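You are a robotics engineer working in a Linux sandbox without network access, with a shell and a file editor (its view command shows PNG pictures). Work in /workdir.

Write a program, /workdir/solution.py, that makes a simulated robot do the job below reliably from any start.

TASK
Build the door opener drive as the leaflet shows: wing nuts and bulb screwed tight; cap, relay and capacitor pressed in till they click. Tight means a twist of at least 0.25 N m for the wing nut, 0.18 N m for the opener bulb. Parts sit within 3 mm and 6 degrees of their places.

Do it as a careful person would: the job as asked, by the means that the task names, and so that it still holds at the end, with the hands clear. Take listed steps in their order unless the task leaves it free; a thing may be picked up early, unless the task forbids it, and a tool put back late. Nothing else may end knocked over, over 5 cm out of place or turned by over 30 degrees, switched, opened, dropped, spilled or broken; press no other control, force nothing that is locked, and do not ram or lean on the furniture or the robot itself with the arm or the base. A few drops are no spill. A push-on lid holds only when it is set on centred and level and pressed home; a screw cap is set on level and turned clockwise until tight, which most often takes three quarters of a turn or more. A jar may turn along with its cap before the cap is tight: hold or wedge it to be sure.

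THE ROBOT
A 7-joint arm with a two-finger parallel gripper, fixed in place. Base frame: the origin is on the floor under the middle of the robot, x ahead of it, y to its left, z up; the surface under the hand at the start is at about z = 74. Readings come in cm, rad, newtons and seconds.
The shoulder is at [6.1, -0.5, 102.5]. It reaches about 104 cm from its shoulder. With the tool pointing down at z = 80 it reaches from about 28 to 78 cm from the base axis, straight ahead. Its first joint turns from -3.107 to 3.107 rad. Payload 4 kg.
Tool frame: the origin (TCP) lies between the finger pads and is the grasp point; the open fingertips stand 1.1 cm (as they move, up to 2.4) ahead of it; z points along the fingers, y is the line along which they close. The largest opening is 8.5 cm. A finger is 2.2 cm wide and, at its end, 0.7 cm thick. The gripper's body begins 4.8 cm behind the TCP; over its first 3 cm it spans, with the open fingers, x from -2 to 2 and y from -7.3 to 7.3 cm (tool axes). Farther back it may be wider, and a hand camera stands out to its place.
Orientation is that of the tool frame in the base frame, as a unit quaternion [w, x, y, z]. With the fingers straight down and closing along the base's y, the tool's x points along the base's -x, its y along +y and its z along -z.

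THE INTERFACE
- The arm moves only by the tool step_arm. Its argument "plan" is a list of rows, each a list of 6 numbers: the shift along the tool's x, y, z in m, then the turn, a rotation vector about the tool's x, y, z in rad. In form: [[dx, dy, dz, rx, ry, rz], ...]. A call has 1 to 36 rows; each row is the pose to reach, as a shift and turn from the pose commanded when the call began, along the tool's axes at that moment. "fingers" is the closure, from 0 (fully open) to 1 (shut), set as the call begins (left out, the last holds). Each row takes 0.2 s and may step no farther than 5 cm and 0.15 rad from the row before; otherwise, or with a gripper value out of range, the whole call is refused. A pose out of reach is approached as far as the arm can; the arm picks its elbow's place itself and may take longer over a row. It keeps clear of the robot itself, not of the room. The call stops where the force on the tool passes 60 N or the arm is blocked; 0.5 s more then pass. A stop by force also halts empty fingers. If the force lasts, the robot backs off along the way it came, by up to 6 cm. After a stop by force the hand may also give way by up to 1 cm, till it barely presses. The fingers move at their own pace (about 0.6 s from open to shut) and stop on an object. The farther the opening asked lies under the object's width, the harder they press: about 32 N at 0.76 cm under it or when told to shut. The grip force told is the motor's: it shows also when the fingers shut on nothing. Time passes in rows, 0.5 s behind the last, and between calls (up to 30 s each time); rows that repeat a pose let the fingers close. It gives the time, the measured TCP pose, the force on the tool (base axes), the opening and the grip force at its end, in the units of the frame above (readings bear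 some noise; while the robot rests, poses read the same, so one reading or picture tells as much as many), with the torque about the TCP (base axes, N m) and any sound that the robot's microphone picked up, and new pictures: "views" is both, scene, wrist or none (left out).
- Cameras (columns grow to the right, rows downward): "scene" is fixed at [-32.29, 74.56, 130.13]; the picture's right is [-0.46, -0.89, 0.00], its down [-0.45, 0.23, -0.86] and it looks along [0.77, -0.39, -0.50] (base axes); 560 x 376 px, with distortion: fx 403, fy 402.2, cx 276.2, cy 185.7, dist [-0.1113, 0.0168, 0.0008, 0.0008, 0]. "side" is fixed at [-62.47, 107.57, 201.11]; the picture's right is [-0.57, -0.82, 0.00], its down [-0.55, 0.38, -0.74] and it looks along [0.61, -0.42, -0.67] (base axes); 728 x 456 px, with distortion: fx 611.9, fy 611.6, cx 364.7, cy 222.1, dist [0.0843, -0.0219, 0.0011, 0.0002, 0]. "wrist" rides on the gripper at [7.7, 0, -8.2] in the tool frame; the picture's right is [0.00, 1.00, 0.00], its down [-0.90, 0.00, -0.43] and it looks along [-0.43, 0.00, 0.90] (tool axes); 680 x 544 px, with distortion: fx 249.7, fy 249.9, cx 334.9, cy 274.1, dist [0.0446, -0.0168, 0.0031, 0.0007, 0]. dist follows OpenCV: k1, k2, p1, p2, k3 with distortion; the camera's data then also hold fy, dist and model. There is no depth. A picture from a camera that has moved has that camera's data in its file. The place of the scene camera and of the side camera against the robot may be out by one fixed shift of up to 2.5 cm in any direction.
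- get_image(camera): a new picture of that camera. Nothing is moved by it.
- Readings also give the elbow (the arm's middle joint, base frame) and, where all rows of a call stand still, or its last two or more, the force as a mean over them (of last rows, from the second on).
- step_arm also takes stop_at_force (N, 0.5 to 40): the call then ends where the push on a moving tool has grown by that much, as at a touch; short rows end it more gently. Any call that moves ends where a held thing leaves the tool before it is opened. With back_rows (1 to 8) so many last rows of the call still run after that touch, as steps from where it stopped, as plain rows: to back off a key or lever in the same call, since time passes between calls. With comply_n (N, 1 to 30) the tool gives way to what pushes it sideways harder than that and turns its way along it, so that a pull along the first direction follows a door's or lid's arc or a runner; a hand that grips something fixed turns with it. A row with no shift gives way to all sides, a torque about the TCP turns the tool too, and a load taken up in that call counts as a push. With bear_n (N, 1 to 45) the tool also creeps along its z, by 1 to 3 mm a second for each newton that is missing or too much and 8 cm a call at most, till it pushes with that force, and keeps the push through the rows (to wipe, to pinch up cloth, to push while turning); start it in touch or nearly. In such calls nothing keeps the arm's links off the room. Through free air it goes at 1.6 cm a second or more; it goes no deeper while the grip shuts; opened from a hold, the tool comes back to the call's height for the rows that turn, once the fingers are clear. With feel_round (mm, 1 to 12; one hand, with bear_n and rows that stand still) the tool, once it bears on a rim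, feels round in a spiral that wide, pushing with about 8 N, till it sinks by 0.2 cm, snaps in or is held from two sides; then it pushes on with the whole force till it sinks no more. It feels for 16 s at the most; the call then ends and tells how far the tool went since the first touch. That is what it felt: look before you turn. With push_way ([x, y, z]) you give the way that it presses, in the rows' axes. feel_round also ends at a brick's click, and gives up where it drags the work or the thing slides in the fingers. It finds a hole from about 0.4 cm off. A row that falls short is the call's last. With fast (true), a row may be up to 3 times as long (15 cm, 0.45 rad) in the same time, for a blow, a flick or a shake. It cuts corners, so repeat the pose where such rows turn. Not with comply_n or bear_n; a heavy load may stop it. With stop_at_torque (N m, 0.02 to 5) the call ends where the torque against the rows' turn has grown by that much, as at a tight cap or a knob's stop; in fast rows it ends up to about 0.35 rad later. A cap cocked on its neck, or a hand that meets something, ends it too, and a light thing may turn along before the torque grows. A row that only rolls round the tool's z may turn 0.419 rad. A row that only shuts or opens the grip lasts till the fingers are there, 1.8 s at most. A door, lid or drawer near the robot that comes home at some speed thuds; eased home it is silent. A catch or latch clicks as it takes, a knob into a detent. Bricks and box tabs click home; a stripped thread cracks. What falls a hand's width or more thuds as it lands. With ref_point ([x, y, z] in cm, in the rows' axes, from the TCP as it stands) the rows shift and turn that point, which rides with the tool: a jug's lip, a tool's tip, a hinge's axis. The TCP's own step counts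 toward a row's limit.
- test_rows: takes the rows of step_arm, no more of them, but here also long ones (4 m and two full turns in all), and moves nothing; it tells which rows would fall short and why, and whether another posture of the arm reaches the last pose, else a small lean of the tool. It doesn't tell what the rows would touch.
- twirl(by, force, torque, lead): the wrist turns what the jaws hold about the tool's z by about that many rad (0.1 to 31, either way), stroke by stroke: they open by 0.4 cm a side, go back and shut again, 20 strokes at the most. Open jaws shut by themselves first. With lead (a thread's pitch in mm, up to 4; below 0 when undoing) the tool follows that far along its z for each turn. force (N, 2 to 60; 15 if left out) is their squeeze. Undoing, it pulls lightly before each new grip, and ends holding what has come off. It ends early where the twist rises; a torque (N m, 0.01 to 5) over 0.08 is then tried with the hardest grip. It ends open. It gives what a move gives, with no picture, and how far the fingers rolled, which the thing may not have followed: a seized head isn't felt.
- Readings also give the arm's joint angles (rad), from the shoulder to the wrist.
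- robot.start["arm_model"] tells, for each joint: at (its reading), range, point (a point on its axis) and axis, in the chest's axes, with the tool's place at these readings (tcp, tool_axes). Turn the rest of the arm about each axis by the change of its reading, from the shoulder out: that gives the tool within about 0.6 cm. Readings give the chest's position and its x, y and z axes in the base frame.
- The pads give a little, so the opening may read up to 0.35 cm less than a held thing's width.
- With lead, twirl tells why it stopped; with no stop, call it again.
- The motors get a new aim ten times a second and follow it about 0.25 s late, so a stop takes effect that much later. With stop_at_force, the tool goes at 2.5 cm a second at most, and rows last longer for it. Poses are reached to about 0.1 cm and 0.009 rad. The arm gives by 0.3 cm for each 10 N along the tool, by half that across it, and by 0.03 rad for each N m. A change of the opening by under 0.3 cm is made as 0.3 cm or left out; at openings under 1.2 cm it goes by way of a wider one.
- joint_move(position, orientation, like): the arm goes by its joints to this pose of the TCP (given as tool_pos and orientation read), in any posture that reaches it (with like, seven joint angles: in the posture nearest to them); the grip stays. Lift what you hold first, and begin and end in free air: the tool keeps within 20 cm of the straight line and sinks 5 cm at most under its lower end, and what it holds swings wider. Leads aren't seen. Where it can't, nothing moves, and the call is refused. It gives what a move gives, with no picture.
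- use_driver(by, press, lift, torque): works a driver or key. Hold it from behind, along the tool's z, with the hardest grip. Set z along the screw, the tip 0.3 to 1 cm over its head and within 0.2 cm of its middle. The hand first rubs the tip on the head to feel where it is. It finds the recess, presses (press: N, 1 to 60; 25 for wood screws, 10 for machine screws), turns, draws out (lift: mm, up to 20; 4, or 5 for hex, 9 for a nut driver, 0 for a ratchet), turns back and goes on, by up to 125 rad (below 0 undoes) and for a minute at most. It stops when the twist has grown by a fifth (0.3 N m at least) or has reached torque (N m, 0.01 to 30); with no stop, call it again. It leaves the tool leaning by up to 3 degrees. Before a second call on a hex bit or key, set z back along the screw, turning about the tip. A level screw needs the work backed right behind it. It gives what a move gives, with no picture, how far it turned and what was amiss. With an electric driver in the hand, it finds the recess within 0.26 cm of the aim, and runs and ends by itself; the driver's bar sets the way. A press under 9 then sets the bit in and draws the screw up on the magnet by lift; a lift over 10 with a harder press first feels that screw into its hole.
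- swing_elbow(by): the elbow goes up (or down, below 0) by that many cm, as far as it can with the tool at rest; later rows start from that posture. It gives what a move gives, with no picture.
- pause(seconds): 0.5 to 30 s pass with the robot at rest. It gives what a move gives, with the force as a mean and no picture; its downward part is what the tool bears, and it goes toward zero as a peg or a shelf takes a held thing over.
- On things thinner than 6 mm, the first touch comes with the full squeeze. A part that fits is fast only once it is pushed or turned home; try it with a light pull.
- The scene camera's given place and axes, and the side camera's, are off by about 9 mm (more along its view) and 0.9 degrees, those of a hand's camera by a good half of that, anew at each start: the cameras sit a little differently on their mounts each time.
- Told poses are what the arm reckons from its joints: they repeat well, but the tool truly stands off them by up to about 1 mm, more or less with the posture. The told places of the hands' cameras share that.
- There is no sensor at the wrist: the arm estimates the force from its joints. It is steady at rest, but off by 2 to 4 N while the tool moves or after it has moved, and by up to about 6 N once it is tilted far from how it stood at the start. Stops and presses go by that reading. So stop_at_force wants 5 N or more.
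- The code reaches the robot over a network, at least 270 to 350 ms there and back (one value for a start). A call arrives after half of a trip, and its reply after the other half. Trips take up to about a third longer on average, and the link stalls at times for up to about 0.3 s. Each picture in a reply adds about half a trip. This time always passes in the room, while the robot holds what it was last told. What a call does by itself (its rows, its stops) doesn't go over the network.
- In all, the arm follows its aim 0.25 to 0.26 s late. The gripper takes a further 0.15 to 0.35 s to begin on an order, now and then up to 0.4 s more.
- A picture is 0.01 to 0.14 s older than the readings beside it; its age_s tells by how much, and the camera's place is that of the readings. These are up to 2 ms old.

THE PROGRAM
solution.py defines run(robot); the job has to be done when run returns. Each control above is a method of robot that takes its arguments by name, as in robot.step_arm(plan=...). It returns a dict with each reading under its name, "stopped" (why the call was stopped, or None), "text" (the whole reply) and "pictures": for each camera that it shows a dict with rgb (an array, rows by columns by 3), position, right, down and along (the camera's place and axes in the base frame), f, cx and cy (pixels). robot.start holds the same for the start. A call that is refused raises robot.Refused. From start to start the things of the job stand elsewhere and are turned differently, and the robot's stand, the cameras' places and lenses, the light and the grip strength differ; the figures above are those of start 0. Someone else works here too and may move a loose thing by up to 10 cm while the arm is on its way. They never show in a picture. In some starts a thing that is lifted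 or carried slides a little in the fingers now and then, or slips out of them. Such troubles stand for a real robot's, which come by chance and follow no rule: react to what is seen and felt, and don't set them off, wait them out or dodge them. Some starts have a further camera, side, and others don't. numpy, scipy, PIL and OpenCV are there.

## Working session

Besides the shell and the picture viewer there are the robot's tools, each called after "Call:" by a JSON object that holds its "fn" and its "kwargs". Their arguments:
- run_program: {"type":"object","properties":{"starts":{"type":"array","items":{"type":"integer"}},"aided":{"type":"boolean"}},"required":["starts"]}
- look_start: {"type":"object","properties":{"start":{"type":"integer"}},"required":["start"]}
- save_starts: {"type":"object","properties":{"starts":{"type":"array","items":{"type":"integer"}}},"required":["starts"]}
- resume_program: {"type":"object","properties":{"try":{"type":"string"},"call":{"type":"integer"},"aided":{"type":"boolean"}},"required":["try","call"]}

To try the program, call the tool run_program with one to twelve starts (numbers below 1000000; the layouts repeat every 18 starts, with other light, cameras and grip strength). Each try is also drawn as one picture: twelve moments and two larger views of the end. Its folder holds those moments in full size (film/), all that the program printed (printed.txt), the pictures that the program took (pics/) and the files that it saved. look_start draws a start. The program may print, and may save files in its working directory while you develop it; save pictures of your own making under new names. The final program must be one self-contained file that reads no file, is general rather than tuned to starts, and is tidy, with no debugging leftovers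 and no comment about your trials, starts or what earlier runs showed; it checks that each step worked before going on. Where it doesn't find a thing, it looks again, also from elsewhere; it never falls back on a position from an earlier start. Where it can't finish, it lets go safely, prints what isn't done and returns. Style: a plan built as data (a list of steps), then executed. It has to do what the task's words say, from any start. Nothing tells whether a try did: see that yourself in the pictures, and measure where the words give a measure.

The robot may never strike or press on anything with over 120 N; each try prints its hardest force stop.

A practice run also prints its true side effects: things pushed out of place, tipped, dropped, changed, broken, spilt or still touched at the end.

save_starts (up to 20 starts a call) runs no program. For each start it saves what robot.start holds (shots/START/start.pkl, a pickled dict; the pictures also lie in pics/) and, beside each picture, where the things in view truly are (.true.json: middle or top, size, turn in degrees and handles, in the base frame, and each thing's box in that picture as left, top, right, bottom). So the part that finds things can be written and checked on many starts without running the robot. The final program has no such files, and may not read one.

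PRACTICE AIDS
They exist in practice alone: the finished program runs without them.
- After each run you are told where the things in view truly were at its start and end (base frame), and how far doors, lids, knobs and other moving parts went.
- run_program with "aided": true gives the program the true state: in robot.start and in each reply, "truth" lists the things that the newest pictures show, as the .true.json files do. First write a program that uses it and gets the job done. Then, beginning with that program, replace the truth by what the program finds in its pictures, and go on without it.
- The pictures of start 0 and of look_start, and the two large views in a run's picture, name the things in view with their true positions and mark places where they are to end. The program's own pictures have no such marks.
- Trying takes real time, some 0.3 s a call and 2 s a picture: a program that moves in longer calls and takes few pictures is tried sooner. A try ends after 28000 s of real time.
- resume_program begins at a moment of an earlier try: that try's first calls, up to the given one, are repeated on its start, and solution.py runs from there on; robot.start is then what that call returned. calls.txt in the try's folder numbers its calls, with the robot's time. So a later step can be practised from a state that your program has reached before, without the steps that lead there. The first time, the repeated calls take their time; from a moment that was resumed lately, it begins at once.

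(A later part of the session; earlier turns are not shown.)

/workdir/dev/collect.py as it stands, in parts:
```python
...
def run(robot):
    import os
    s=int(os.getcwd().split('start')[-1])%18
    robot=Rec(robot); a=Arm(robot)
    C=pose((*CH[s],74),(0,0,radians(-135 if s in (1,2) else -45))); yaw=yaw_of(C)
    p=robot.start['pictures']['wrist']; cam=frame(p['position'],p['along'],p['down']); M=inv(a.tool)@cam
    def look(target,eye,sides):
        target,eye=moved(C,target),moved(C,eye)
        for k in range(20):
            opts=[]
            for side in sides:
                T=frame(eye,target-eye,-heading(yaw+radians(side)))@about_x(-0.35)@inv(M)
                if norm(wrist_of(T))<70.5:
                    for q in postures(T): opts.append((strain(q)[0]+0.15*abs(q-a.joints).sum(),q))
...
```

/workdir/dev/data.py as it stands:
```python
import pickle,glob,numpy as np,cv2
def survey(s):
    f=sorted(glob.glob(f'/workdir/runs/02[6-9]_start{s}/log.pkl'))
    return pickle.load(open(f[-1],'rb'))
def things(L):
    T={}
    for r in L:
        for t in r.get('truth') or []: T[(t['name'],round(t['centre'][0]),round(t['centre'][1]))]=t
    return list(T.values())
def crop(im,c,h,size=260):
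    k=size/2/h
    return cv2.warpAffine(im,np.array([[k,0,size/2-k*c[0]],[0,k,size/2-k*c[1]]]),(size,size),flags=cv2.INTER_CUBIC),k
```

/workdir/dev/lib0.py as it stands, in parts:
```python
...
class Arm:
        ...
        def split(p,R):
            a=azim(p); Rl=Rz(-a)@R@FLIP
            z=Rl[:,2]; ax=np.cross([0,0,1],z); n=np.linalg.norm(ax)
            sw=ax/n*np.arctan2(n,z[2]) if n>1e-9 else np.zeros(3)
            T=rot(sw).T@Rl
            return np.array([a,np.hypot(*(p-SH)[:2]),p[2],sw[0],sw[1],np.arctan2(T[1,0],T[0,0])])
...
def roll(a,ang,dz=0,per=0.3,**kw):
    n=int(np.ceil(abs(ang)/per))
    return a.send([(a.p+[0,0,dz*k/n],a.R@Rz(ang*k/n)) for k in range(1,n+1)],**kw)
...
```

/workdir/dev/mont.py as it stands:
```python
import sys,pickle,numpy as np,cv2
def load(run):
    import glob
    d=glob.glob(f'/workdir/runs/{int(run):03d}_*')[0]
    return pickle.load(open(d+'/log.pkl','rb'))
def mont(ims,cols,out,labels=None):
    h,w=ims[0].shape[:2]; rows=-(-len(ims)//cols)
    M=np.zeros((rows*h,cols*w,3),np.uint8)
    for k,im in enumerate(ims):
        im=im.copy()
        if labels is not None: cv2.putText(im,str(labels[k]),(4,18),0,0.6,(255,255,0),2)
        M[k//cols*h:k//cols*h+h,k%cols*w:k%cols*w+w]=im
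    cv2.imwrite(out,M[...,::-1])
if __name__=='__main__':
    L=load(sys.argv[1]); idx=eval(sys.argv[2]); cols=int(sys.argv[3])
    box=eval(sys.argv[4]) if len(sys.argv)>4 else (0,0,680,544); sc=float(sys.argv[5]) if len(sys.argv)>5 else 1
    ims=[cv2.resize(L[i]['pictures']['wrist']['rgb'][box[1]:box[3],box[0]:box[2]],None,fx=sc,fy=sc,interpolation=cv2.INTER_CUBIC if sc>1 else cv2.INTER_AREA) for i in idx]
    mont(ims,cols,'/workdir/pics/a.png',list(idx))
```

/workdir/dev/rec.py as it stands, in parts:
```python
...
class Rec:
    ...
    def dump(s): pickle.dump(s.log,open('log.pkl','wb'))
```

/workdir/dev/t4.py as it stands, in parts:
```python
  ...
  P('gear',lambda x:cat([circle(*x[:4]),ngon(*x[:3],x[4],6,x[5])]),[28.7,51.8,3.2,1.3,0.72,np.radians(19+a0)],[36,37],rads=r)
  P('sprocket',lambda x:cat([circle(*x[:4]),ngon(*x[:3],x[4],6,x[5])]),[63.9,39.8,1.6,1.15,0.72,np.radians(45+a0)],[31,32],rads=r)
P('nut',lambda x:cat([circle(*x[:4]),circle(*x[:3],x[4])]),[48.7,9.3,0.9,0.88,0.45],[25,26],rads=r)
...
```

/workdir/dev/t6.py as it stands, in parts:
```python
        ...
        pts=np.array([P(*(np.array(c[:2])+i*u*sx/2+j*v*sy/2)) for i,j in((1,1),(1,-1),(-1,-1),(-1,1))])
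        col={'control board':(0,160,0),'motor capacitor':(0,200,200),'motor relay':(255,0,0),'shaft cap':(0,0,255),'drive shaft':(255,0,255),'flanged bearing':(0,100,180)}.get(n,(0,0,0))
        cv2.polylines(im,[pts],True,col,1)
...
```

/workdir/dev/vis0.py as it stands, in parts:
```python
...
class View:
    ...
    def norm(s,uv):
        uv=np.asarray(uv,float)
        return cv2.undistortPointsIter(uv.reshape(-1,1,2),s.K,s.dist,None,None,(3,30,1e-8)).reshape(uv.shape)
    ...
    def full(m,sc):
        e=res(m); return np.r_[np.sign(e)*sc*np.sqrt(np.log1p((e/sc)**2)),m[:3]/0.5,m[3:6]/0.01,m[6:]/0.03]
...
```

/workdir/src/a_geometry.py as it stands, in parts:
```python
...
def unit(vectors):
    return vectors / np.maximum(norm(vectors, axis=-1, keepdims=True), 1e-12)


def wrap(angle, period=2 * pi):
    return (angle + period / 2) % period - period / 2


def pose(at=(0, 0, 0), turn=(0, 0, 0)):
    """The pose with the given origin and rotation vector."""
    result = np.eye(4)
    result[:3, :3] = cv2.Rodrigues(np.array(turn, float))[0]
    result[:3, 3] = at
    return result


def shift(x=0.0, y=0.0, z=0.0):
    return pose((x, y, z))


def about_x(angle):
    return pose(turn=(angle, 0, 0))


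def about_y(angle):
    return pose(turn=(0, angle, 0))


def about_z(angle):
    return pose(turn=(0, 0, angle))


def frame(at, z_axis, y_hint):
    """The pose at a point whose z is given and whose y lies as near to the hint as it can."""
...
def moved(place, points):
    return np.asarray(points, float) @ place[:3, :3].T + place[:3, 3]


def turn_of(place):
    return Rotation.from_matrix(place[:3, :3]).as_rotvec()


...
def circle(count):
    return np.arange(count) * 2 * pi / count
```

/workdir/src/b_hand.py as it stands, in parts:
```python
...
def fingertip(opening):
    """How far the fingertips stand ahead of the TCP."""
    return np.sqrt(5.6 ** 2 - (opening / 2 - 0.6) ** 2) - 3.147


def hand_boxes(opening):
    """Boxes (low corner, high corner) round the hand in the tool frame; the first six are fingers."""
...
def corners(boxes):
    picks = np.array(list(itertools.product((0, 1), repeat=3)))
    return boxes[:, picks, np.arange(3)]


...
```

View /workdir/pics/a.png

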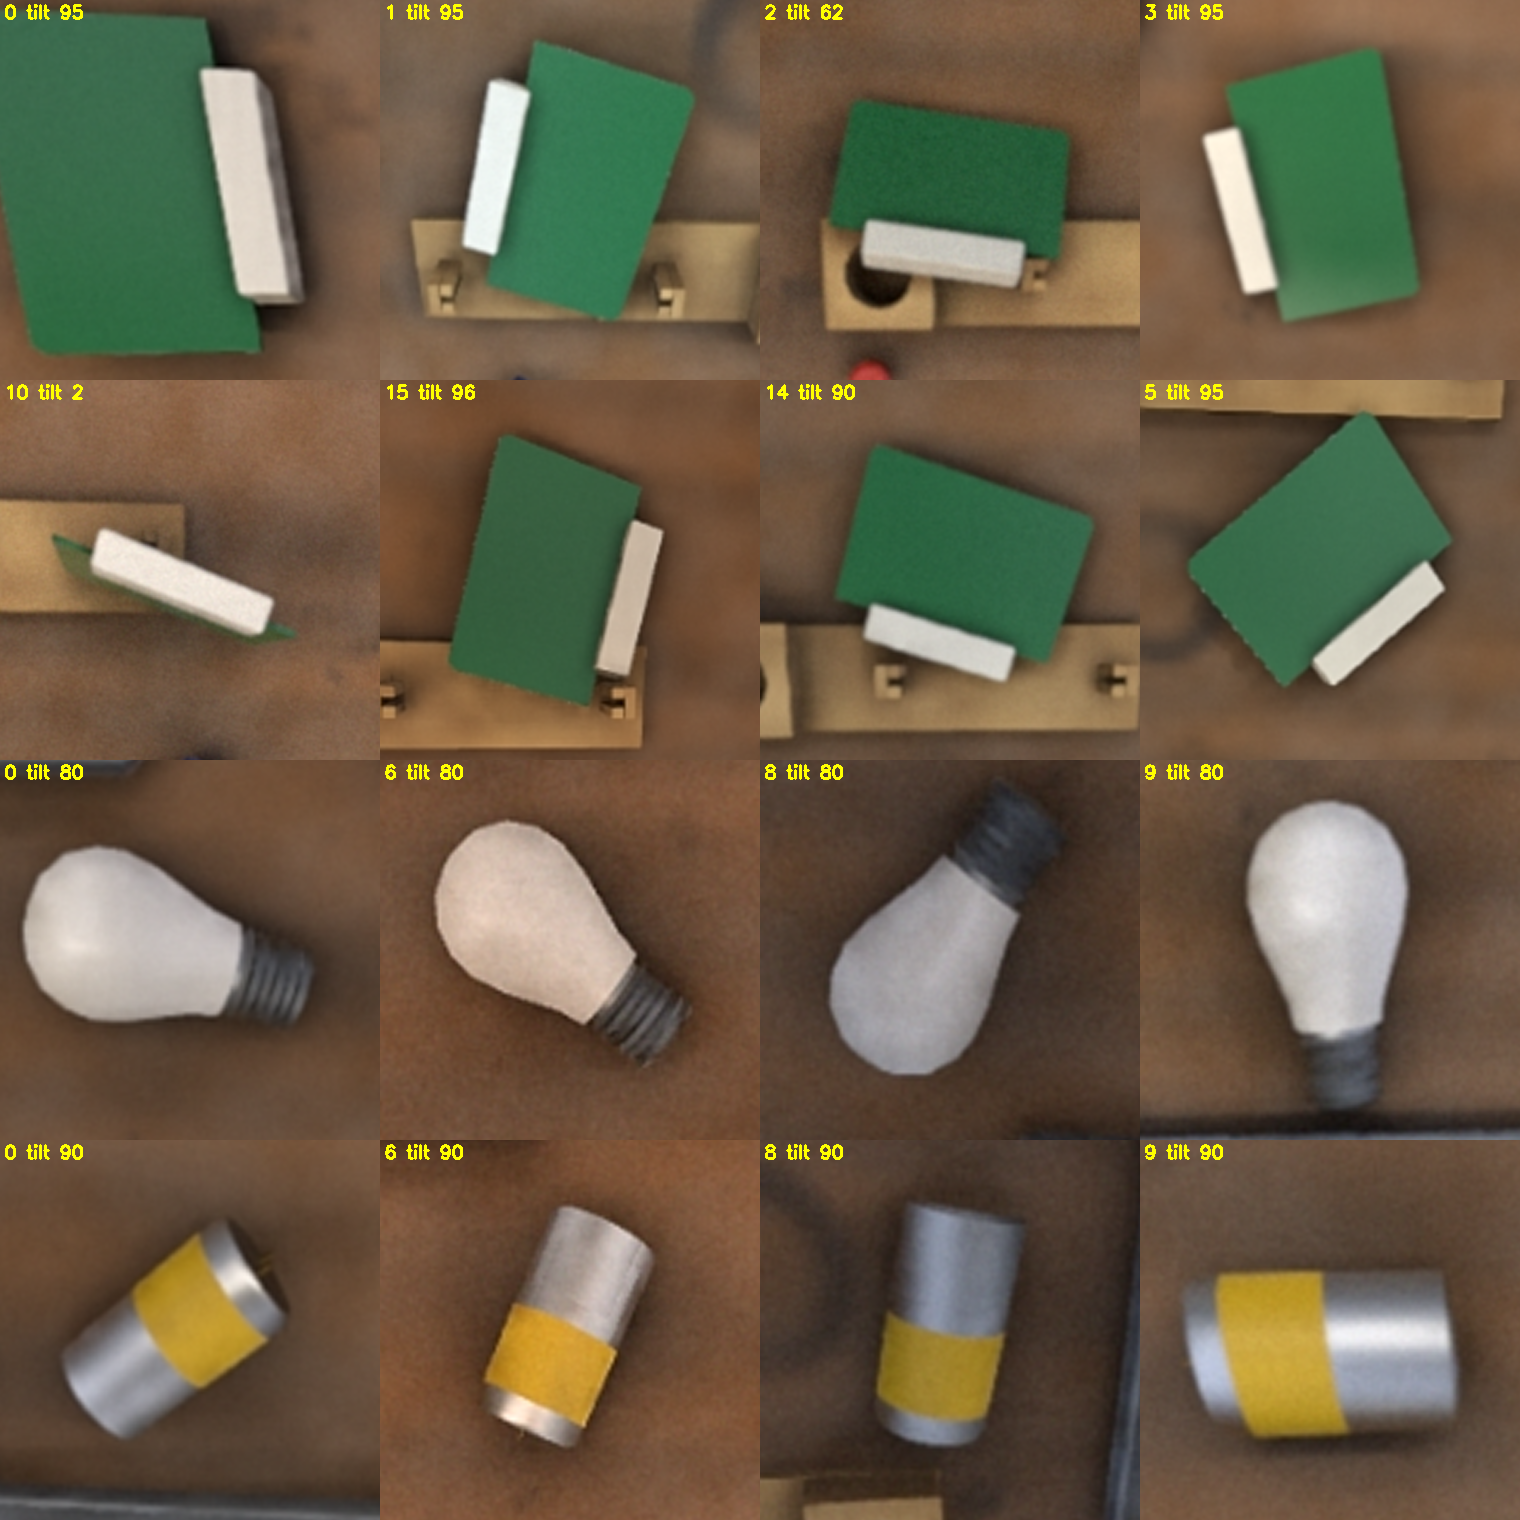

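```bash
cd /workdir; cat > src/c_shape.py <<'E'


# ------------------------------------------------------------------------------------------ shapes

@dataclass
class Loft:
    """A skin over a stack of rings, with one material for each band between two rings."""
    rings: np.ndarray
    materials: list
    crisp: bool = True  # whether its edges are exact enough to be looked for in pictures

    def at(self, place):
        return replace(self, rings=moved(place, self.rings))


def lathe(materials, profile, sides=24, crisp=True):
    """A turned body. The profile lists (radius, height); a radius may be given for each side."""
    angles = circle(sides)
    rings = [np.column_stack([radius * np.cos(angles), radius * np.sin(angles), np.full(sides, z)])
             for radius, z in profile]
    names = materials.split()
    return Loft(np.array(rings), names * (len(rings) - 1) if len(names) == 1 else names, crisp)


def hexagon(across, sides=24):
    """Radii that make a lathe's ring a hexagon with a flat toward x."""
    return across / 2 / np.cos(wrap(circle(sides), pi / 3))


def prism(material, outline, low, high, crisp=True):
    """An upright prism over a counter-clockwise outline."""
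    outline = np.array(outline, float)
    middle = np.tile(outline.mean(axis=0), (len(outline), 1))
    rings = [np.column_stack([ring, np.full(len(ring), z)])
             for ring, z in ((middle, low), (outline, low), (outline, high), (middle, high))]
    return Loft(np.array(rings), [material] * 3, crisp)


def block(material, x, y, z, crisp=True):
    """A box over the given ranges of x, y and z."""
    return prism(material, [(x[0], y[0]), (x[1], y[0]), (x[1], y[1]), (x[0], y[1])], *z, crisp)


def rounded(length, width, radius, steps=4):
    """The outline of a rectangle with round corners."""
    return [(sx * (length / 2 - radius) + radius * cos(angle), sy * (width / 2 - radius) + radius * sin(angle))
            for quarter, (sx, sy) in enumerate(((1, 1), (-1, 1), (-1, -1), (1, -1)))
            for angle in (quarter + np.linspace(0, 1, steps)) * pi / 2]


def wall(material, outline_at, profile):
    """A wall round a floor plan; the profile lists (inset, height)."""
    rings = [[(x, y, z) for x, y in outline_at(inset)] for inset, z in profile]
    return Loft(np.array(rings), [material] * (len(rings) - 1))


def hole(radius, x, y, z):
    """The mouth of a round hole in a top face."""
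    return lathe("any", [(radius, z + 0.01), (0, z + 0.01)], 16).at(shift(x, y))


class Shape:
    """A thing's surface, sampled into points on its faces and on its edges."""

    def __init__(self, *lofts, spacing=0.35):
        faces, edges, triangles = [], [], []
        for loft in lofts:
            rings, names = loft.rings, np.array(loft.materials)
            after = np.roll(rings, -1, axis=1)
            quads = np.stack([rings[:-1], after[:-1], after[1:], rings[1:]], axis=2)
            normals = unit(np.cross(quads[:, :, 2] - quads[:, :, 0], quads[:, :, 3] - quads[:, :, 1]))
            triangles += [quads[:, :, picks].reshape(-1, 3, 3) for picks in ([0, 1, 2], [0, 2, 3])]
            for band, side in np.ndindex(quads.shape[:2]):
                points, area = self.spread(quads[band, side], spacing)
                faces += [(point, normals[band, side], share, names[band]) for point, share in zip(points, area)]
            if loft.crisp:
                edges += self.edges_of(rings, normals, names, spacing)
        self.points, self.normals, self.areas, self.materials = map(np.array, zip(*faces))
        self.edges = [np.array(column) for column in zip(*edges)]
        triangles = np.vstack(triangles)
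        self.triangles = triangles[norm(np.cross(*(triangles[:, 1:] - triangles[:, :1]).swapaxes(0, 1)), axis=1) > 1e-9]
        self.vertices = np.unique(self.triangles.reshape(-1, 3).round(3), axis=0)
        self.middle = (self.vertices.min(axis=0) + self.vertices.max(axis=0)) / 2
        self.radius = norm(self.vertices - self.middle, axis=1).max()
        cloud = np.vstack([self.vertices, *self.edges[:1], self.points])
        self.cloud = cloud[np.unique((cloud / spacing).round(), axis=0, return_index=True)[1]]

    @staticmethod
    def spread(quad, spacing):
        """Points spread evenly over a face, and the area that each stands for."""
        a, b, c, d = quad
        counts = [int(max(norm(p), norm(q)) / spacing / 1.3) + 1 for p, q in ((b - a, c - d), (d - a, c - b))]
        u, v = (grid.reshape(-1, 1) for grid in np.meshgrid(*((np.arange(n) + 0.5) / n for n in counts)))
        area = norm(np.cross((b - a) * (1 - v) + (c - d) * v, (d - a) * (1 - u) + (c - b) * u), axis=1)
        return (a + (b - a) * u) * (1 - v) + (d + (c - d) * u) * v, area / len(u)

    @staticmethod
    def edges_of(rings, normals, names, spacing):
        """Points on edges: place, direction, length, the two faces' normals, and whether it is a crease."""
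        found = []
        for level, side in np.ndindex(rings.shape[:2]):
            below, above = max(level - 1, 0), min(level, len(names) - 1)
            pairs = [(rings[level, (side + 1) % rings.shape[1]], normals[below, side], normals[above, side],
                      below == above or names[below] != names[above])]
            if level < len(names):
                pairs.append((rings[level + 1, side], normals[level, side - 1], normals[level, side], False))
            for end, one, other, border in pairs:
                run = end - rings[level, side]
                if norm(run) > 1e-6 and (border or one @ other < 0.9999):
                    count = int(norm(run) / spacing) + 1
                    found += [(end - run * (k + 0.5) / count, unit(run), norm(run) / count, one, other,
                               border or one @ other < 0.7) for k in range(count)]
        return found

    def hides(self, eye, points):
        """Which points lie behind this shape as seen from the eye (all in the shape's frame)."""
        rays, centre = points - eye, self.middle - eye
        hidden = norm(np.cross(unit(rays), centre), axis=1) < self.radius
        if hidden.any():
            a, b, c = (self.triangles - eye).swapaxes(0, 1)
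            sides = np.stack([np.cross(b, c), np.cross(c, a), np.cross(a, b)])
            volume = (sides[0] * a).sum(axis=1)
            facing = volume < -1e-9
            near = rays[hidden].astype(np.float32)
            u, v, w = (sides[:, facing] / volume[facing, None]).astype(np.float32) @ near.T
            hidden[hidden] = ((u > 0) & (v > 0) & (w > 0) & (u + v + w > 1 + 0.08 / norm(near, axis=1))).any(axis=0)
        return hidden


BOSS, STUDS = (-1.55, -1.9), ((-7.35, -1.9), (4.25, -1.9))
LAMP_SOCKET, CAPACITOR_CLIP, RELAY_SOCKET, GUIDES = (11.67, 4.40), (11.36, -5.33), (-12.42, -5.95), (-0.05, 6.97)
ALONG_X = about_y(pi / 2)
WING = prism("steel", [(0.55, 0.25), (1.2, 0.25), (1.9, 1.2), (1.9, 2.0), (1.25, 2.0), (0.55, 0.9)],
             -0.195, 0.195).at(about_x(pi / 2))

SHAPES = {
    "chassis": Shape(
        wall("grey", lambda inset: rounded(33.0 - 2 * inset, 19.04 - 2 * inset, 1.0 - inset),
             [(0, 0), (0, 1.54), (0.3, 1.54), (0.3, 0.42)]),
        block("grey", (-16.2, 16.2), (-9.2, 9.2), (0, 0.42), crisp=False),
        lathe("grey", [(1.64, 0.42), (1.64, 2.03), (1.04, 2.03), (1.04, 0.42)]).at(shift(*BOSS)),
        lathe("white", [(1.88, 0.42), (1.88, 3.36), (1.32, 3.36), (1.32, 0.42)]).at(shift(*LAMP_SOCKET)),
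        lathe("black", [(2.03, 0.42), (2.03, 2.34), (1.75, 2.34), (1.75, 0.42)]).at(shift(*CAPACITOR_CLIP)),
        wall("black", lambda inset: rounded(3.7 - 2 * inset, 3.7 - 2 * inset, 0, 1),
             [(0, 0.42), (0, 1.57), (0.35, 1.57), (0.35, 0.42)]).at(shift(*RELAY_SOCKET)),
        *(lathe("steel", [(0.62, 0.42), (0.62, 7.8), (0.38, 7.8), (0.38, 9.3), (0, 9.3)], 12).at(shift(*stud))
          for stud in STUDS),
        *(block("black", (x - 0.4, x + 0.4), (6.5, 7.45), (0.42, 4.0), crisp=False) for x in (-4.65, 4.55)),
        block("black", (-15.0, -11.5), (-0.7, 6.0), (0.42, 8.4), crisp=False),
        lathe("any", [(0, -17.0), (2.6, -17.0), (2.6, -9.5), (0, -9.5)], 12, False).at(shift(0, 2.5, 4.6) @ ALONG_X),
        lathe("any", [(0.4, -9.5), (0.4, -4.3), (1.0, -4.3), (1.0, 1.1), (0.4, 1.1), (0.4, 2.6)], 8,
              False).at(shift(0, 2.45, 4.0) @ ALONG_X),
        block("grey", (2.4, 3.1), (1.4, 3.5), (0.42, 5.0), crisp=False), spacing=0.55),
    "bearing": Shape(lathe("bronze bronze bronze bronze bronze any", [
        (0.74, 0), (1.0, 0), (1.0, 1.25), (1.38, 1.25), (1.38, 2.1), (0.74, 2.1), (0.74, 0)])),
    "shaft": Shape(lathe("steel", [(0, 0), (hexagon(1.29, 12), 0), (hexagon(1.29, 12), 10.7),
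                                   (0.42, 10.7), (0.42, 11.9), (0, 11.9)], 12)),
    "gear": Shape(lathe("white", [(0.8, 0), (3.05, 0), (3.05, 2.0), (1.3, 2.0)], crisp=False),
                  lathe("white white any", [(1.3, 2.0), (1.3, 3.2), (hexagon(1.36), 3.2), (hexagon(1.36), 0)])),
    "spacer": Shape(lathe("black black black any", [(0.78, 0), (1.1, 0), (1.1, 1.2), (0.78, 1.2), (0.78, 0)])),
    "bridge": Shape(prism("steel", rounded(14.6, 3.6, 0.8), 0, 0.8),
                    hole(1.05, 0, 0, 0.8), hole(0.46, -5.8, 0, 0.8), hole(0.46, 5.8, 0, 0.8), spacing=0.5),
    "nut": Shape(lathe("steel steel steel any", [(0.43, 0), (0.89, 0), (0.89, 0.88), (0.43, 0.88), (0.43, 0)], 16),
                 WING, WING.at(about_z(pi)), spacing=0.25),
    "sprocket": Shape(prism("black", [(radius * cos(tooth + side), radius * sin(tooth + side)) for tooth in circle(10)
                                      for radius, side in ((1.35, -0.2), (2.0, -0.04), (2.0, 0.04), (1.35, 0.2))],
                            0, 0.5),
                      lathe("black black any", [(1.2, 0.5), (1.2, 1.6), (hexagon(1.36), 1.6), (hexagon(1.36), 0.5)])),
    "cap": Shape(lathe("red", [(0, 0), (0.9, 0), (0.9, 1.6), (0, 1.6)]), spacing=0.3),
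    "board": Shape(block("green", (-4.5, 4.5), (-0.08, 0.08), (0, 6.0)),
                   block("white", (-3.04, 3.04), (-0.75, 0.75), (5.6, 7.0)), spacing=0.45),
    "bulb": Shape(lathe("grey grey grey grey white white white white white white white white", [
        (0, 0), (0.7, 0), (1.25, 0.5), (1.25, 2.3), (1.35, 2.3), (1.5, 3.3), (2.05, 4.9), (2.3, 6.1), (2.16, 6.89),
        (1.76, 7.58), (1.15, 8.09), (0.6, 8.32), (0, 8.4)]), spacing=0.45),
    "capacitor": Shape(lathe("steel steel yellow steel black", [
        (0, 0), (1.7, 0), (1.7, 2.9), (1.7, 5.0), (1.7, 5.6), (0, 5.6)]), spacing=0.4),
    "relay": Shape(block("blue", (-1.4, 1.4), (-1.4, 1.4), (0, 3.0))),
}
E
cat > src/d_view.py <<'E'


# ---------------------------------------------------------------------------------------- pictures

@dataclass(eq=False)
class Thing:
    """A shape somewhere in the room."""
    kind: str
    place: np.ndarray = None

    @property
    def shape(self):
        return SHAPES[self.kind]

    @property
    def middle(self):
        return moved(self.place, self.shape.middle)


def hand_outline(opening):
    """The hand as its own camera sees it."""
    key = f"hand {opening:.1f}"
    if key not in SHAPES:
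        half, tip = opening / 2, fingertip(opening)
        links = [[(-1.6, low, -9.0), (1.6, high, tip - 4.2)] for low, high in ((half, 9.0), (-9.0, -half))]
        boxes = [*hand_boxes(opening)[:6], *np.array(links), np.array([(-3.5, -6, -9.0), (3.5, 6, -6.0)])]
        SHAPES[key] = Shape(*(block("any", *box.T, crisp=False) for box in boxes), spacing=9)
    return key


class View:
    """One picture, with its camera's pose and what has been worked out from it."""

    def __init__(self, picture, mount=np.eye(4), hand=None):
        self.told = frame(picture["position"], picture["along"], picture["down"])
        self.camera = self.told @ mount
        self.focal = np.array([picture["f"], picture.get("fy", picture["f"])])
        self.centre = np.array([picture["cx"], picture["cy"]])
        self.bend = np.array(picture.get("dist", np.zeros(5)), float)
        self.image = cv2.GaussianBlur(np.asarray(picture["rgb"], np.float32), (0, 0), 0.7)
        self.hand = hand
        self.table_colour = None
        self.maps = {}

    @property
    def eye(self):
        return self.camera[:3, 3]

    def project(self, points):
        """Pixels of points; those far outside the lens's field come out far outside the picture."""
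        x, y, z = np.moveaxis((points - self.eye) @ self.camera[:3, :3], -1, 0)
        z = np.maximum(z, 0.45 * np.hypot(x, y) + 1e-6)
        x, y = x / z, y / z
        k1, k2, p1, p2 = self.bend[:4]
        square = x * x + y * y
        scale = 1 + k1 * square + k2 * square ** 2
        return self.centre + self.focal * np.stack([x * scale + 2 * p1 * x * y + p2 * (square + 2 * x * x),
                                                    y * scale + 2 * p2 * x * y + p1 * (square + 2 * y * y)], -1)

    def sees(self, points, blockers=()):
        """Which points are in the picture and hidden neither by the hand nor by the given things."""
        pixels = self.project(points)
        seen = ((pixels > 4) & (pixels < np.array(self.image.shape[1::-1]) - 5)).all(axis=1)
        for thing in (*([self.hand] if self.hand else []), *blockers):
            if seen.any():
                back = inv(thing.place)
                seen[seen] = ~thing.shape.hides(moved(back, self.eye), moved(back, points[seen]))
        return seen

    @staticmethod
    def sample(image, pixels):
        flat = pixels.reshape(-1, pixels.shape[-2], 2).astype(np.float32)
        values = cv2.remap(image, flat, None, cv2.INTER_LINEAR, borderMode=cv2.BORDER_REPLICATE)
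        return values.reshape(pixels.shape[:-1] + image.shape[2:])

    def outline(self, thing, blockers=()):
        """The thing's visible edge points, their lengths in pixels and the edges' normals in the picture."""
        points, directions, lengths, one, other, crease = thing.shape.edges
        sight = unit(moved(inv(thing.place), self.eye) - points)
        front, back = np.sort([(one * sight).sum(axis=1), (other * sight).sum(axis=1)], axis=0)[::-1]
        drawn = np.flatnonzero((front > 0) & ((back <= 0) | crease))
        drawn = drawn[self.sees(moved(thing.place, points[drawn]), (thing, *blockers))]
        spots = moved(thing.place, points[drawn])
        run = self.project(moved(thing.place, points[drawn] + directions[drawn] * lengths[drawn, None]))
        run -= self.project(spots)
        return spots, norm(run, axis=1), unit(run)[:, ::-1] * (-1, 1)

    def surface(self, thing, blockers=()):
        """The thing's visible face points, their areas in pixels and their materials."""
        shape = thing.shape
        sight = moved(inv(thing.place), self.eye) - shape.points
        areas = shape.areas * (shape.normals * sight).sum(axis=1) * self.focal.prod() / norm(sight, axis=1) ** 3
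        shown = np.flatnonzero(areas > 0)
        shown = shown[self.sees(moved(thing.place, shape.points[shown]), (thing, *blockers))]
        return moved(thing.place, shape.points[shown]), areas[shown], shape.materials[shown]

    def edge_offsets(self, pixels, normals, reach):
        """How far along its normal the nearest strong edge lies from each pixel, and how strong it is."""
        steps = np.arange(-round(2 * reach) - 2, round(2 * reach) + 3) / 2
        along = pixels[:, None] + normals[:, None] * steps[:, None]
        aside = normals[:, None, ::-1] * (-1, 1)
        profile = sum(self.sample(self.image, along + aside * k) for k in (-1, 0, 1)) / 3
        slope = norm(profile[:, 2:] - profile[:, :-2], axis=2) / np.sqrt(profile[:, 1:-1].mean(axis=2) + 20)
        left, middle, right = slope[:, :-2], slope[:, 1:-1], slope[:, 2:]
        peaks = np.where((middle >= left) & (middle > right), middle, 0)
        best = (np.sqrt(peaks) * np.exp(-0.8 * (steps[2:-2] / reach) ** 2)).argmax(axis=1)
        left, middle, right, strength = (values[np.arange(len(best)), best] for values in (left, middle, right, peaks))
        return steps[2:-2][best] + 0.25 * (left - right) / np.minimum(left - 2 * middle + right, -1e-6), strength

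    def pull(self, points, normals):
        """How each point's pixel moves along its normal per cm that the point moves."""
        base = self.project(points)
        return np.column_stack([((self.project(points + 0.01 * axis) - base) * normals).sum(axis=1) / 0.01
                                for axis in np.eye(3)])


def edge_equations(view, thing, blockers, reach):
    """Per visible edge point: its place, its pull, the offset of the pictured edge, and a weight."""
    points, lengths, normals = view.outline(thing, blockers)
    if not len(points):
        return points, points, lengths, lengths
    offsets, strength = view.edge_offsets(view.project(points), normals, reach)
    weights = np.minimum(lengths / 5, 1) * strength ** 2 / (strength ** 2 + 0.8 ** 2)
    return points, view.pull(points, normals), offsets, weights


def twist_columns(axes, points, pulls):
    """How the offsets change with a small shift and turn along and about the given axes."""
    pulls = pulls @ axes[:3, :3]
    return np.hstack([pulls, np.cross(moved(inv(axes), points), pulls)])


def robust_step(columns, offsets, weights, spread, so_far, reach):
    """The change that best explains the offsets, heedless of outliers, given each unknown's spread."""
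    scaled = columns * spread
    prior = np.divide(so_far, spread, out=np.zeros(len(spread)), where=spread > 0)
    step = np.zeros(len(spread))
    for scale in (reach, reach / 2, reach / 3, reach / 4):
        trust = weights / (1 + ((offsets - scaled @ step) / max(scale, 0.4)) ** 2) / max(scale, 0.6) ** 2
        step = np.linalg.solve(scaled.T * trust @ scaled + np.eye(len(step)), scaled.T * trust @ offsets - prior)
    return step * spread


def refine(thing, views, spread, axes=None, blockers=(), reaches=(4, 3, 2, 1.5)):
    """The thing moved so that its edges lie on the pictured ones.

    The spread tells how far it may be expected to shift along and turn about the axes, which are
    the base frame's, through the thing's middle, unless others are given.
    """
    axes = shift(*thing.middle) if axes is None else axes
    start, total = thing.place, np.zeros(6)
    for reach in reaches:
        points, pulls, offsets, weights = map(np.concatenate, zip(
            *(edge_equations(view, thing, blockers, reach) for view in views)))
        total += robust_step(twist_columns(axes, points, pulls), offsets, weights, np.array(spread, float), total, reach)
        thing = replace(thing, place=axes @ pose(total[:3], total[3:]) @ inv(axes) @ start)
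    return thing


def calibrate(chassis, views, reaches=(12, 9, 6, 4, 3, 2, 1.5, 1.5, 1.5)):
    """Fits the chassis's pose and the wrist camera's seat on its mount together; returns both."""
    spread = np.array([3, 3, 0.3, 0.003, 0.003, 0.1, 0.5, 0.5, 0.7, 0.012, 0.012, 0.012])
    start, total = chassis.place, np.zeros(12)
    for reach in reaches:
        rows = []
        for view in views:
            points, pulls, offsets, weights = edge_equations(view, chassis, (), reach)
            rows.append((np.hstack([twist_columns(start, points, pulls), -twist_columns(view.camera, points, pulls)]),
                         offsets, weights))
        total += robust_step(*map(np.concatenate, zip(*rows)), spread, total, reach)
        chassis, mount = replace(chassis, place=start @ pose(total[:3], total[3:6])), pose(total[6:9], total[9:])
        for view in views:
            view.camera = view.told @ mount
    return chassis, mount
E
cat > dev/env.py <<'E'
import sys,glob,time,pickle
sys.path.insert(0,'/workdir/dev')
from data import *
from mont import mont,load
for f in sorted(glob.glob('/workdir/src/*.py')): exec(compile(open(f).read(),f,'exec'))
np.set_printoptions(precision=3,suppress=True,linewidth=170)
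def tool_of(r):
    w,x,y,z=r['orientation']; return pose(r['tool_pos'],Rotation.from_quat([x,y,z,w]).as_rotvec())
def mkview(r,mount=np.eye(4)):
    v=View(r['pictures']['wrist'],mount,Thing(hand_outline(round(min(r['width'],8.5),1)),tool_of(r))); v.rgb=r['pictures']['wrist']['rgb']; v.reading=r
    return v
def draw(v,things,size=300,margin=1.3,blockers=(),focus=None,dots=True):
    things=things if isinstance(things,(list,tuple)) else [things]
    f=things[0]; uv=v.project(moved(f.place,f.shape.vertices) if focus is None else focus); c=(uv.max(0)+uv.min(0))/2; h=(uv.max(0)-uv.min(0)).max()/2*margin+3
    im,k=crop(np.clip(v.image,0,255).astype(np.uint8) if not hasattr(v,'rgb') else v.rgb,c,h,size)
    im=np.clip(255*(im/255.)**0.75,0,255).astype(np.uint8)
    for t in things if dots else []:
        for q in (v.project(v.outline(t,blockers)[0])-c)*k+size/2: cv2.circle(im,tuple(np.round(q*16).astype(int).tolist()),20,(0,255,0) if t.kind!='board' else (255,0,255),-1,cv2.LINE_AA,4)
    return im
def show(ims,cols,labels=None): mont(ims,cols,'/workdir/pics/a.png',labels)
STARTS=[s for s in range(18) if glob.glob(f'/workdir/runs/02[6-9]_start{s}/log.pkl')]
def true_chassis(s):
    T=things(survey(s)); c=[t for t in T if 'chassis' in t['name']]
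    if c: return pose((*c[0]['centre'][:2],74),(0,0,radians(c[0]['yaw'])))
E
cat > /tmp/t.py <<'E'
t0=__import__('time').time()
exec(open('/workdir/dev/env.py').read()); print('load',time.time()-t0,{k:(len(s.points),len(s.edges[0]),len(s.triangles),len(s.cloud)) for k,s in SHAPES.items()})
out={}
for s in STARTS:
    L=survey(s); C=true_chassis(s); V=[mkview(r) for r in L[1:10]]; t0=time.time()
    ch,m=calibrate(Thing('chassis',shift(0.5,-0.4)@C@about_z(0.02)),V); d=inv(C)@ch.place
    E=[edge_equations(v,ch,(),1.5) for v in V]; o=np.concatenate([e[2] for e in E]); w=np.concatenate([e[3] for e in E])
    print(s,d[:3,3],np.degrees(turn_of(d)),m[:3,3],np.degrees(turn_of(m)),np.median(abs(o[w>0.3])).round(2),round(time.time()-t0,1)); out[s]=(ch.place,m)
    if s==5: show([draw(V[i],ch,760,1.05) for i in (4,6)],2)
pickle.dump(out,open('/workdir/dev/cal.pkl','wb'))
E
python3 /tmp/t.py
```

```text
load 0.5660247802734375 {'chassis': (11544, 2392, 928, 6260), 'bearing': (336, 552, 288, 296), 'shaft': (372, 306, 96, 342), 'gear': (984, 252, 288, 810), 'spacer': (192, 312, 192, 144), 'bridge': (1584, 232, 112, 582), 'nut': (616, 360, 176, 384), 'sprocket': (872, 456, 304, 342), 'cap': (264, 192, 96, 178), 'board': (1338, 232, 32, 458), 'bulb': (768, 984, 528, 594), 'capacitor': (504, 576, 192, 450), 'relay': (476, 108, 16, 382)}
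0 [-0.035 -0.039  0.269] [-0.441  0.139 -0.231] [ 0.486 -0.226 -0.268] [-0.562 -0.039  0.58 ] 0.53 0.4
1 [0.13  0.152 0.264] [ 0.831 -0.109  0.03 ] [ 0.043 -0.226  0.039] [-0.402  0.213 -0.514] 0.56 0.5
2 [ 0.024  0.196 -0.104] [ 0.794 -0.07  -0.219] [ 0.28  -0.201 -0.426] [-0.136 -0.645  0.007] 0.69 0.5
3 [ 0.092  0.087 -0.316] [ 0.566 -0.364 -0.366] [ 0.796 -0.616 -0.012] [-0.551 -0.202  0.208] 0.74 0.5
4 [0.018 0.174 0.28 ] [-0.316 -0.174 -0.113] [-0.424  0.483 -0.287] [-0.582 -0.624  0.275] 0.53 0.5
5 [-0.131 -0.158 -0.024] [-0.597  0.144  0.207] [-0.222  0.219  0.097] [ 0.08  -0.349  0.203] 0.48 0.5
6 [-0.053 -0.027  0.152] [-0.41   0.156 -0.073] [-0.191  0.259 -1.117] [-0.463  0.55   0.769] 0.49 0.5
7 [-0.071  0.011 -0.037] [-0.46   0.046 -0.017] [-0.095  0.191 -0.532] [-0.041  0.176  0.604] 0.47 0.5
8 [-0.009 -0.001  0.001] [-0.493 -0.06   0.   ] [0.278 0.17  0.644] [ 0.326 -0.273 -0.023] 0.45 0.5
9 [0.024 0.144 0.272] [-0.364  0.277 -0.29 ] [-0.172 -0.061 -0.591] [ 0.216 -0.163  0.955] 0.55 0.5
10 [0.117 0.204 0.201] [ 0.674  0.119 -0.31 ] [ 0.545 -0.672  0.252] [ 0.088 -0.012  0.681] 0.62 0.5
11 [ 0.108 -0.092  0.046] [-0.572 -0.084  0.034] [-0.099  0.019  0.389] [0.312 0.101 0.537] 0.45 0.5
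13 [-0.008  0.075 -0.074] [-0.507 -0.042  0.092] [ 0.154 -0.044  0.58 ] [-0.167 -0.125 -0.019] 0.45 0.5
14 [0.089 0.045 0.008] [-0.431  0.007 -0.04 ] [-0.37   0.141 -0.565] [0.214 0.126 0.16 ] 0.49 0.5
15 [0.132 0.    0.08 ] [-0.541 -0.071 -0.172] [ 0.401 -0.159 -0.23 ] [ 0.273  0.534 -0.596] 0.47 0.5
17 [ 0.022 -0.097  0.04 ] [-0.514 -0.036  0.022] [-0.203  0.538 -0.281] [-0.051  0.332 -0.221] 0.44 0.5
```

View /workdir/pics/a.png

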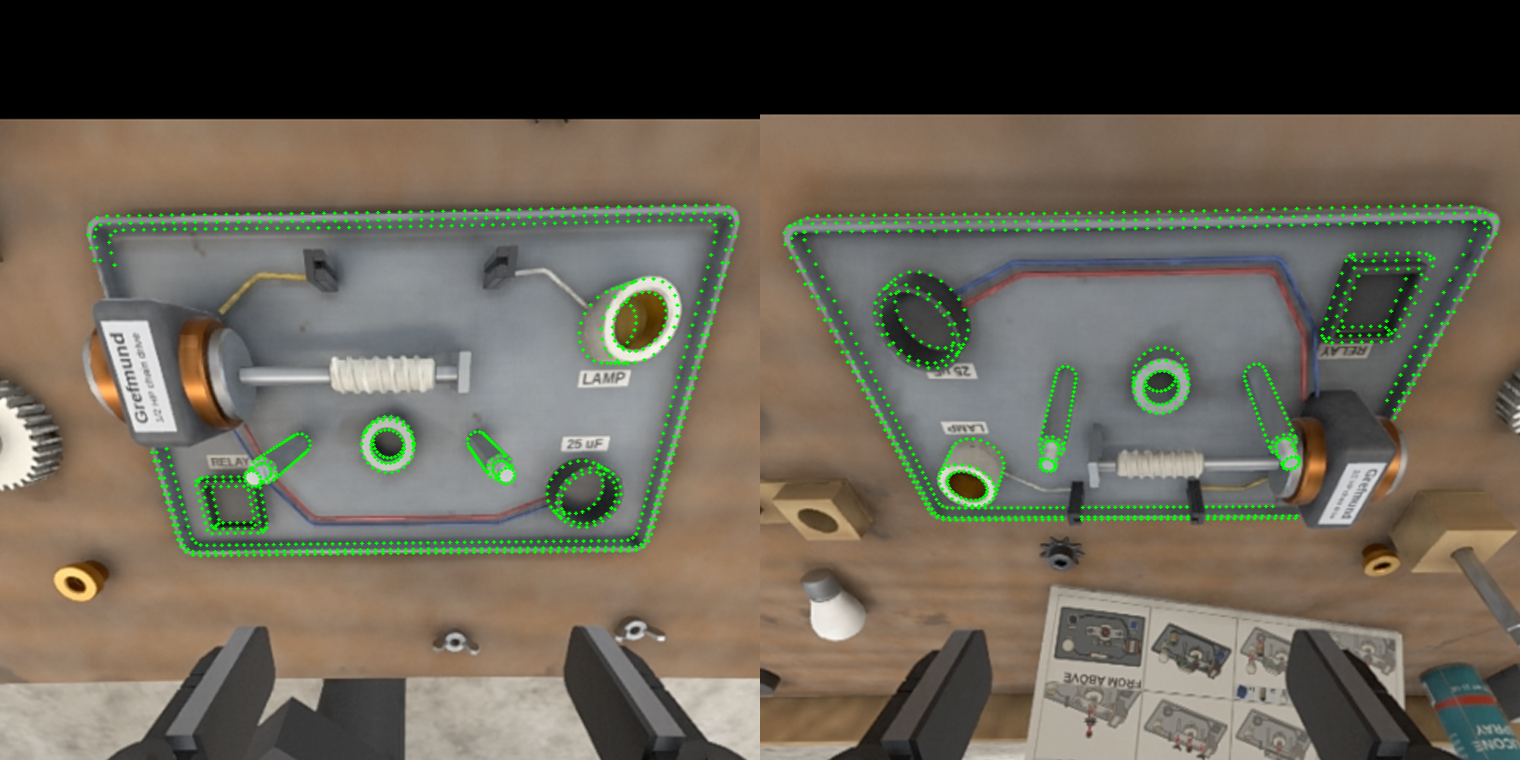

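```bash
cd /workdir; cat > /tmp/t.py <<'E'
import sys; sys.path.insert(0,'/workdir/dev')
import vis0,glob,pickle,numpy as np,io,contextlib
from data import *
out={}
for s in range(18):
    if not glob.glob(f'/workdir/runs/02[6-9]_start{s}/log.pkl'): continue
    L=survey(s); V=[vis0.View(r['pictures']['wrist'],np.zeros(6)) for r in L[1:]]
    with contextlib.redirect_stdout(io.StringIO()) as f: m,X,I,J,r=vis0.calibrate(V)
    z=X[(abs(X[:,2]-74)<0.25),2]
    print(s,len(r),np.median(abs(r)).round(2),m[:3].round(3),np.degrees(m[3:6]).round(2),m[6:].reshape(-1,3).std(0).round(3),len(z),np.median(z).round(2),flush=True); out[s]=m
pickle.dump(out,open('/workdir/dev/sift.pkl','wb'))
E
timeout 550 python3 /tmp/t.py
```

```text
0 2868 0.24 [ 0.539 -0.248 -0.069] [-0.24 -0.03  0.29] [0.01  0.008 0.008] 432 74.02
1 2762 0.22 [ 0.032 -0.335  0.353] [-0.24  0.16 -0.43] [0.006 0.008 0.006] 457 73.97
2 2217 0.31 [ 0.274 -0.174 -0.417] [ 0.04 -0.64 -0.08] [0.01  0.006 0.005] 293 73.97
3 2030 0.23 [ 0.765 -0.351 -0.211] [-0.22  0.01  0.16] [0.006 0.005 0.005] 469 73.96
4 3103 0.22 [-0.379  0.268  0.055] [-0.66 -0.69  0.18] [0.009 0.008 0.008] 271 73.98
5 2381 0.26 [-0.208  0.235  0.107] [ 0.08 -0.36  0.23] [0.021 0.02  0.014] 332 73.98
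6 2556 0.27 [-0.185  0.167 -1.002] [-0.45  0.59  0.66] [0.01  0.008 0.005] 106 74.03
7 2834 0.25 [-0.05   0.158 -0.503] [-0.05  0.13  0.56] [0.011 0.01  0.006] 415 73.94
8 2022 0.24 [0.255 0.102 0.626] [ 0.2  -0.24 -0.02] [0.006 0.007 0.004] 69 74.05
9 2292 0.29 [-0.159 -0.176 -0.33 ] [ 0.47 -0.08  0.67] [0.006 0.007 0.005] 351 73.96
10 1760 0.34 [ 0.464 -0.815  0.415] [0.26 0.49 0.6 ] [0.007 0.008 0.006] 214 73.99
11 2796 0.27 [-0.076 -0.116  0.465] [0.13 0.07 0.52] [0.009 0.012 0.01 ] 306 73.96
13 2544 0.22 [ 0.178 -0.077  0.555] [-0.27 -0.17 -0.01] [0.009 0.009 0.005] 507 73.95
14 2328 0.25 [-0.394  0.087 -0.47 ] [0.22 0.16 0.18] [0.008 0.008 0.006] 236 73.99
15 2864 0.2 [ 0.438 -0.248 -0.183] [ 0.18  0.5  -0.66] [0.008 0.01  0.007] 561 74.03
17 2310 0.21 [-0.209  0.447 -0.27 ] [-0.19  0.34 -0.23] [0.007 0.011 0.007] 273 73.99
```

```bash
cd /workdir; cat >> dev/env.py <<'E'
SIFT=pickle.load(open('/workdir/dev/sift.pkl','rb'))
def ref_mount(s): return pose(SIFT[s][:3],SIFT[s][3:6])
def ortho(V,T,x,y,z,res=0.02,weight=None):
    X,Y=np.meshgrid(np.arange(x[0],x[1],res),np.arange(y[1],y[0],-res)); P=moved(T,np.dstack([X,Y,0*X+z]))
    return [View.sample(v.rgb.astype(np.float32),v.project(P)) for v in V]
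def grid(im,x,y,res=0.02,step=1):
    im=np.clip(im,0,255).astype(np.uint8).copy()
    for a in np.arange(np.ceil(x[0]/step)*step,x[1],step):
        u=int(round((a-x[0])/res)); im[::4,min(u,im.shape[1]-1)]=(0,255,0); cv2.putText(im,f'{a:g}',(u+2,im.shape[0]-4),0,0.4,(0,255,255),1)
    for a in np.arange(np.ceil(y[0]/step)*step,y[1],step):
        u=int(round((y[1]-a)/res)); im[min(u,im.shape[0]-1),::4]=(0,255,0); cv2.putText(im,f'{a:g}',(2,u-2),0,0.4,(0,255,255),1)
    return im
E
cat > /tmp/t.py <<'E'
exec(open('/workdir/dev/env.py').read())
D=[]
for s in (5,7,11,13,14,15,17):
    L=survey(s); C=true_chassis(s); V=[mkview(r,ref_mount(s)) for r in L[1:10]]
    D.append((C,[V[i] for i in (3,4,5,6)]))
def avg(x,y,z,res):
    ims=[]
    for C,V in D:
        c=moved(C,[[np.mean(x),np.mean(y),z]]); V=[v for v in V if v.sees(c)[0]]
        ims+=ortho(V,C,x,y,z,res)
    return grid(255*(np.mean(ims,0)/255)**0.7*1.1,x,y,res)
items=[((9,15),(-2.5,3.5),0.43),((8.5,14.5),(-5,1),0.43),((-15.5,-9.5),(-6,0),0.43),((-16.5,-9.5),(-1,6),8.4),
((-7.5,-1.5),(4,10),4.0),((1.5,7.5),(4,10),4.0),((-15.5,-9.5),(-9,-3),1.57),((12,18),(5,11),1.54),
((0,6),(-0.5,5.5),5.0),((-5,2),(-1,6),4.0),((8.5,14.5),(-8.5,-2.5),2.34),((-18,-12),(-11,-5),1.54)]
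ims=[avg(x,y,z,(x[1]-x[0])/390)[:389,:389] for x,y,z in items]
show(ims,4,[i[2] for i in items])
E
python3 /tmp/t.py
```

```text
(no output)
```

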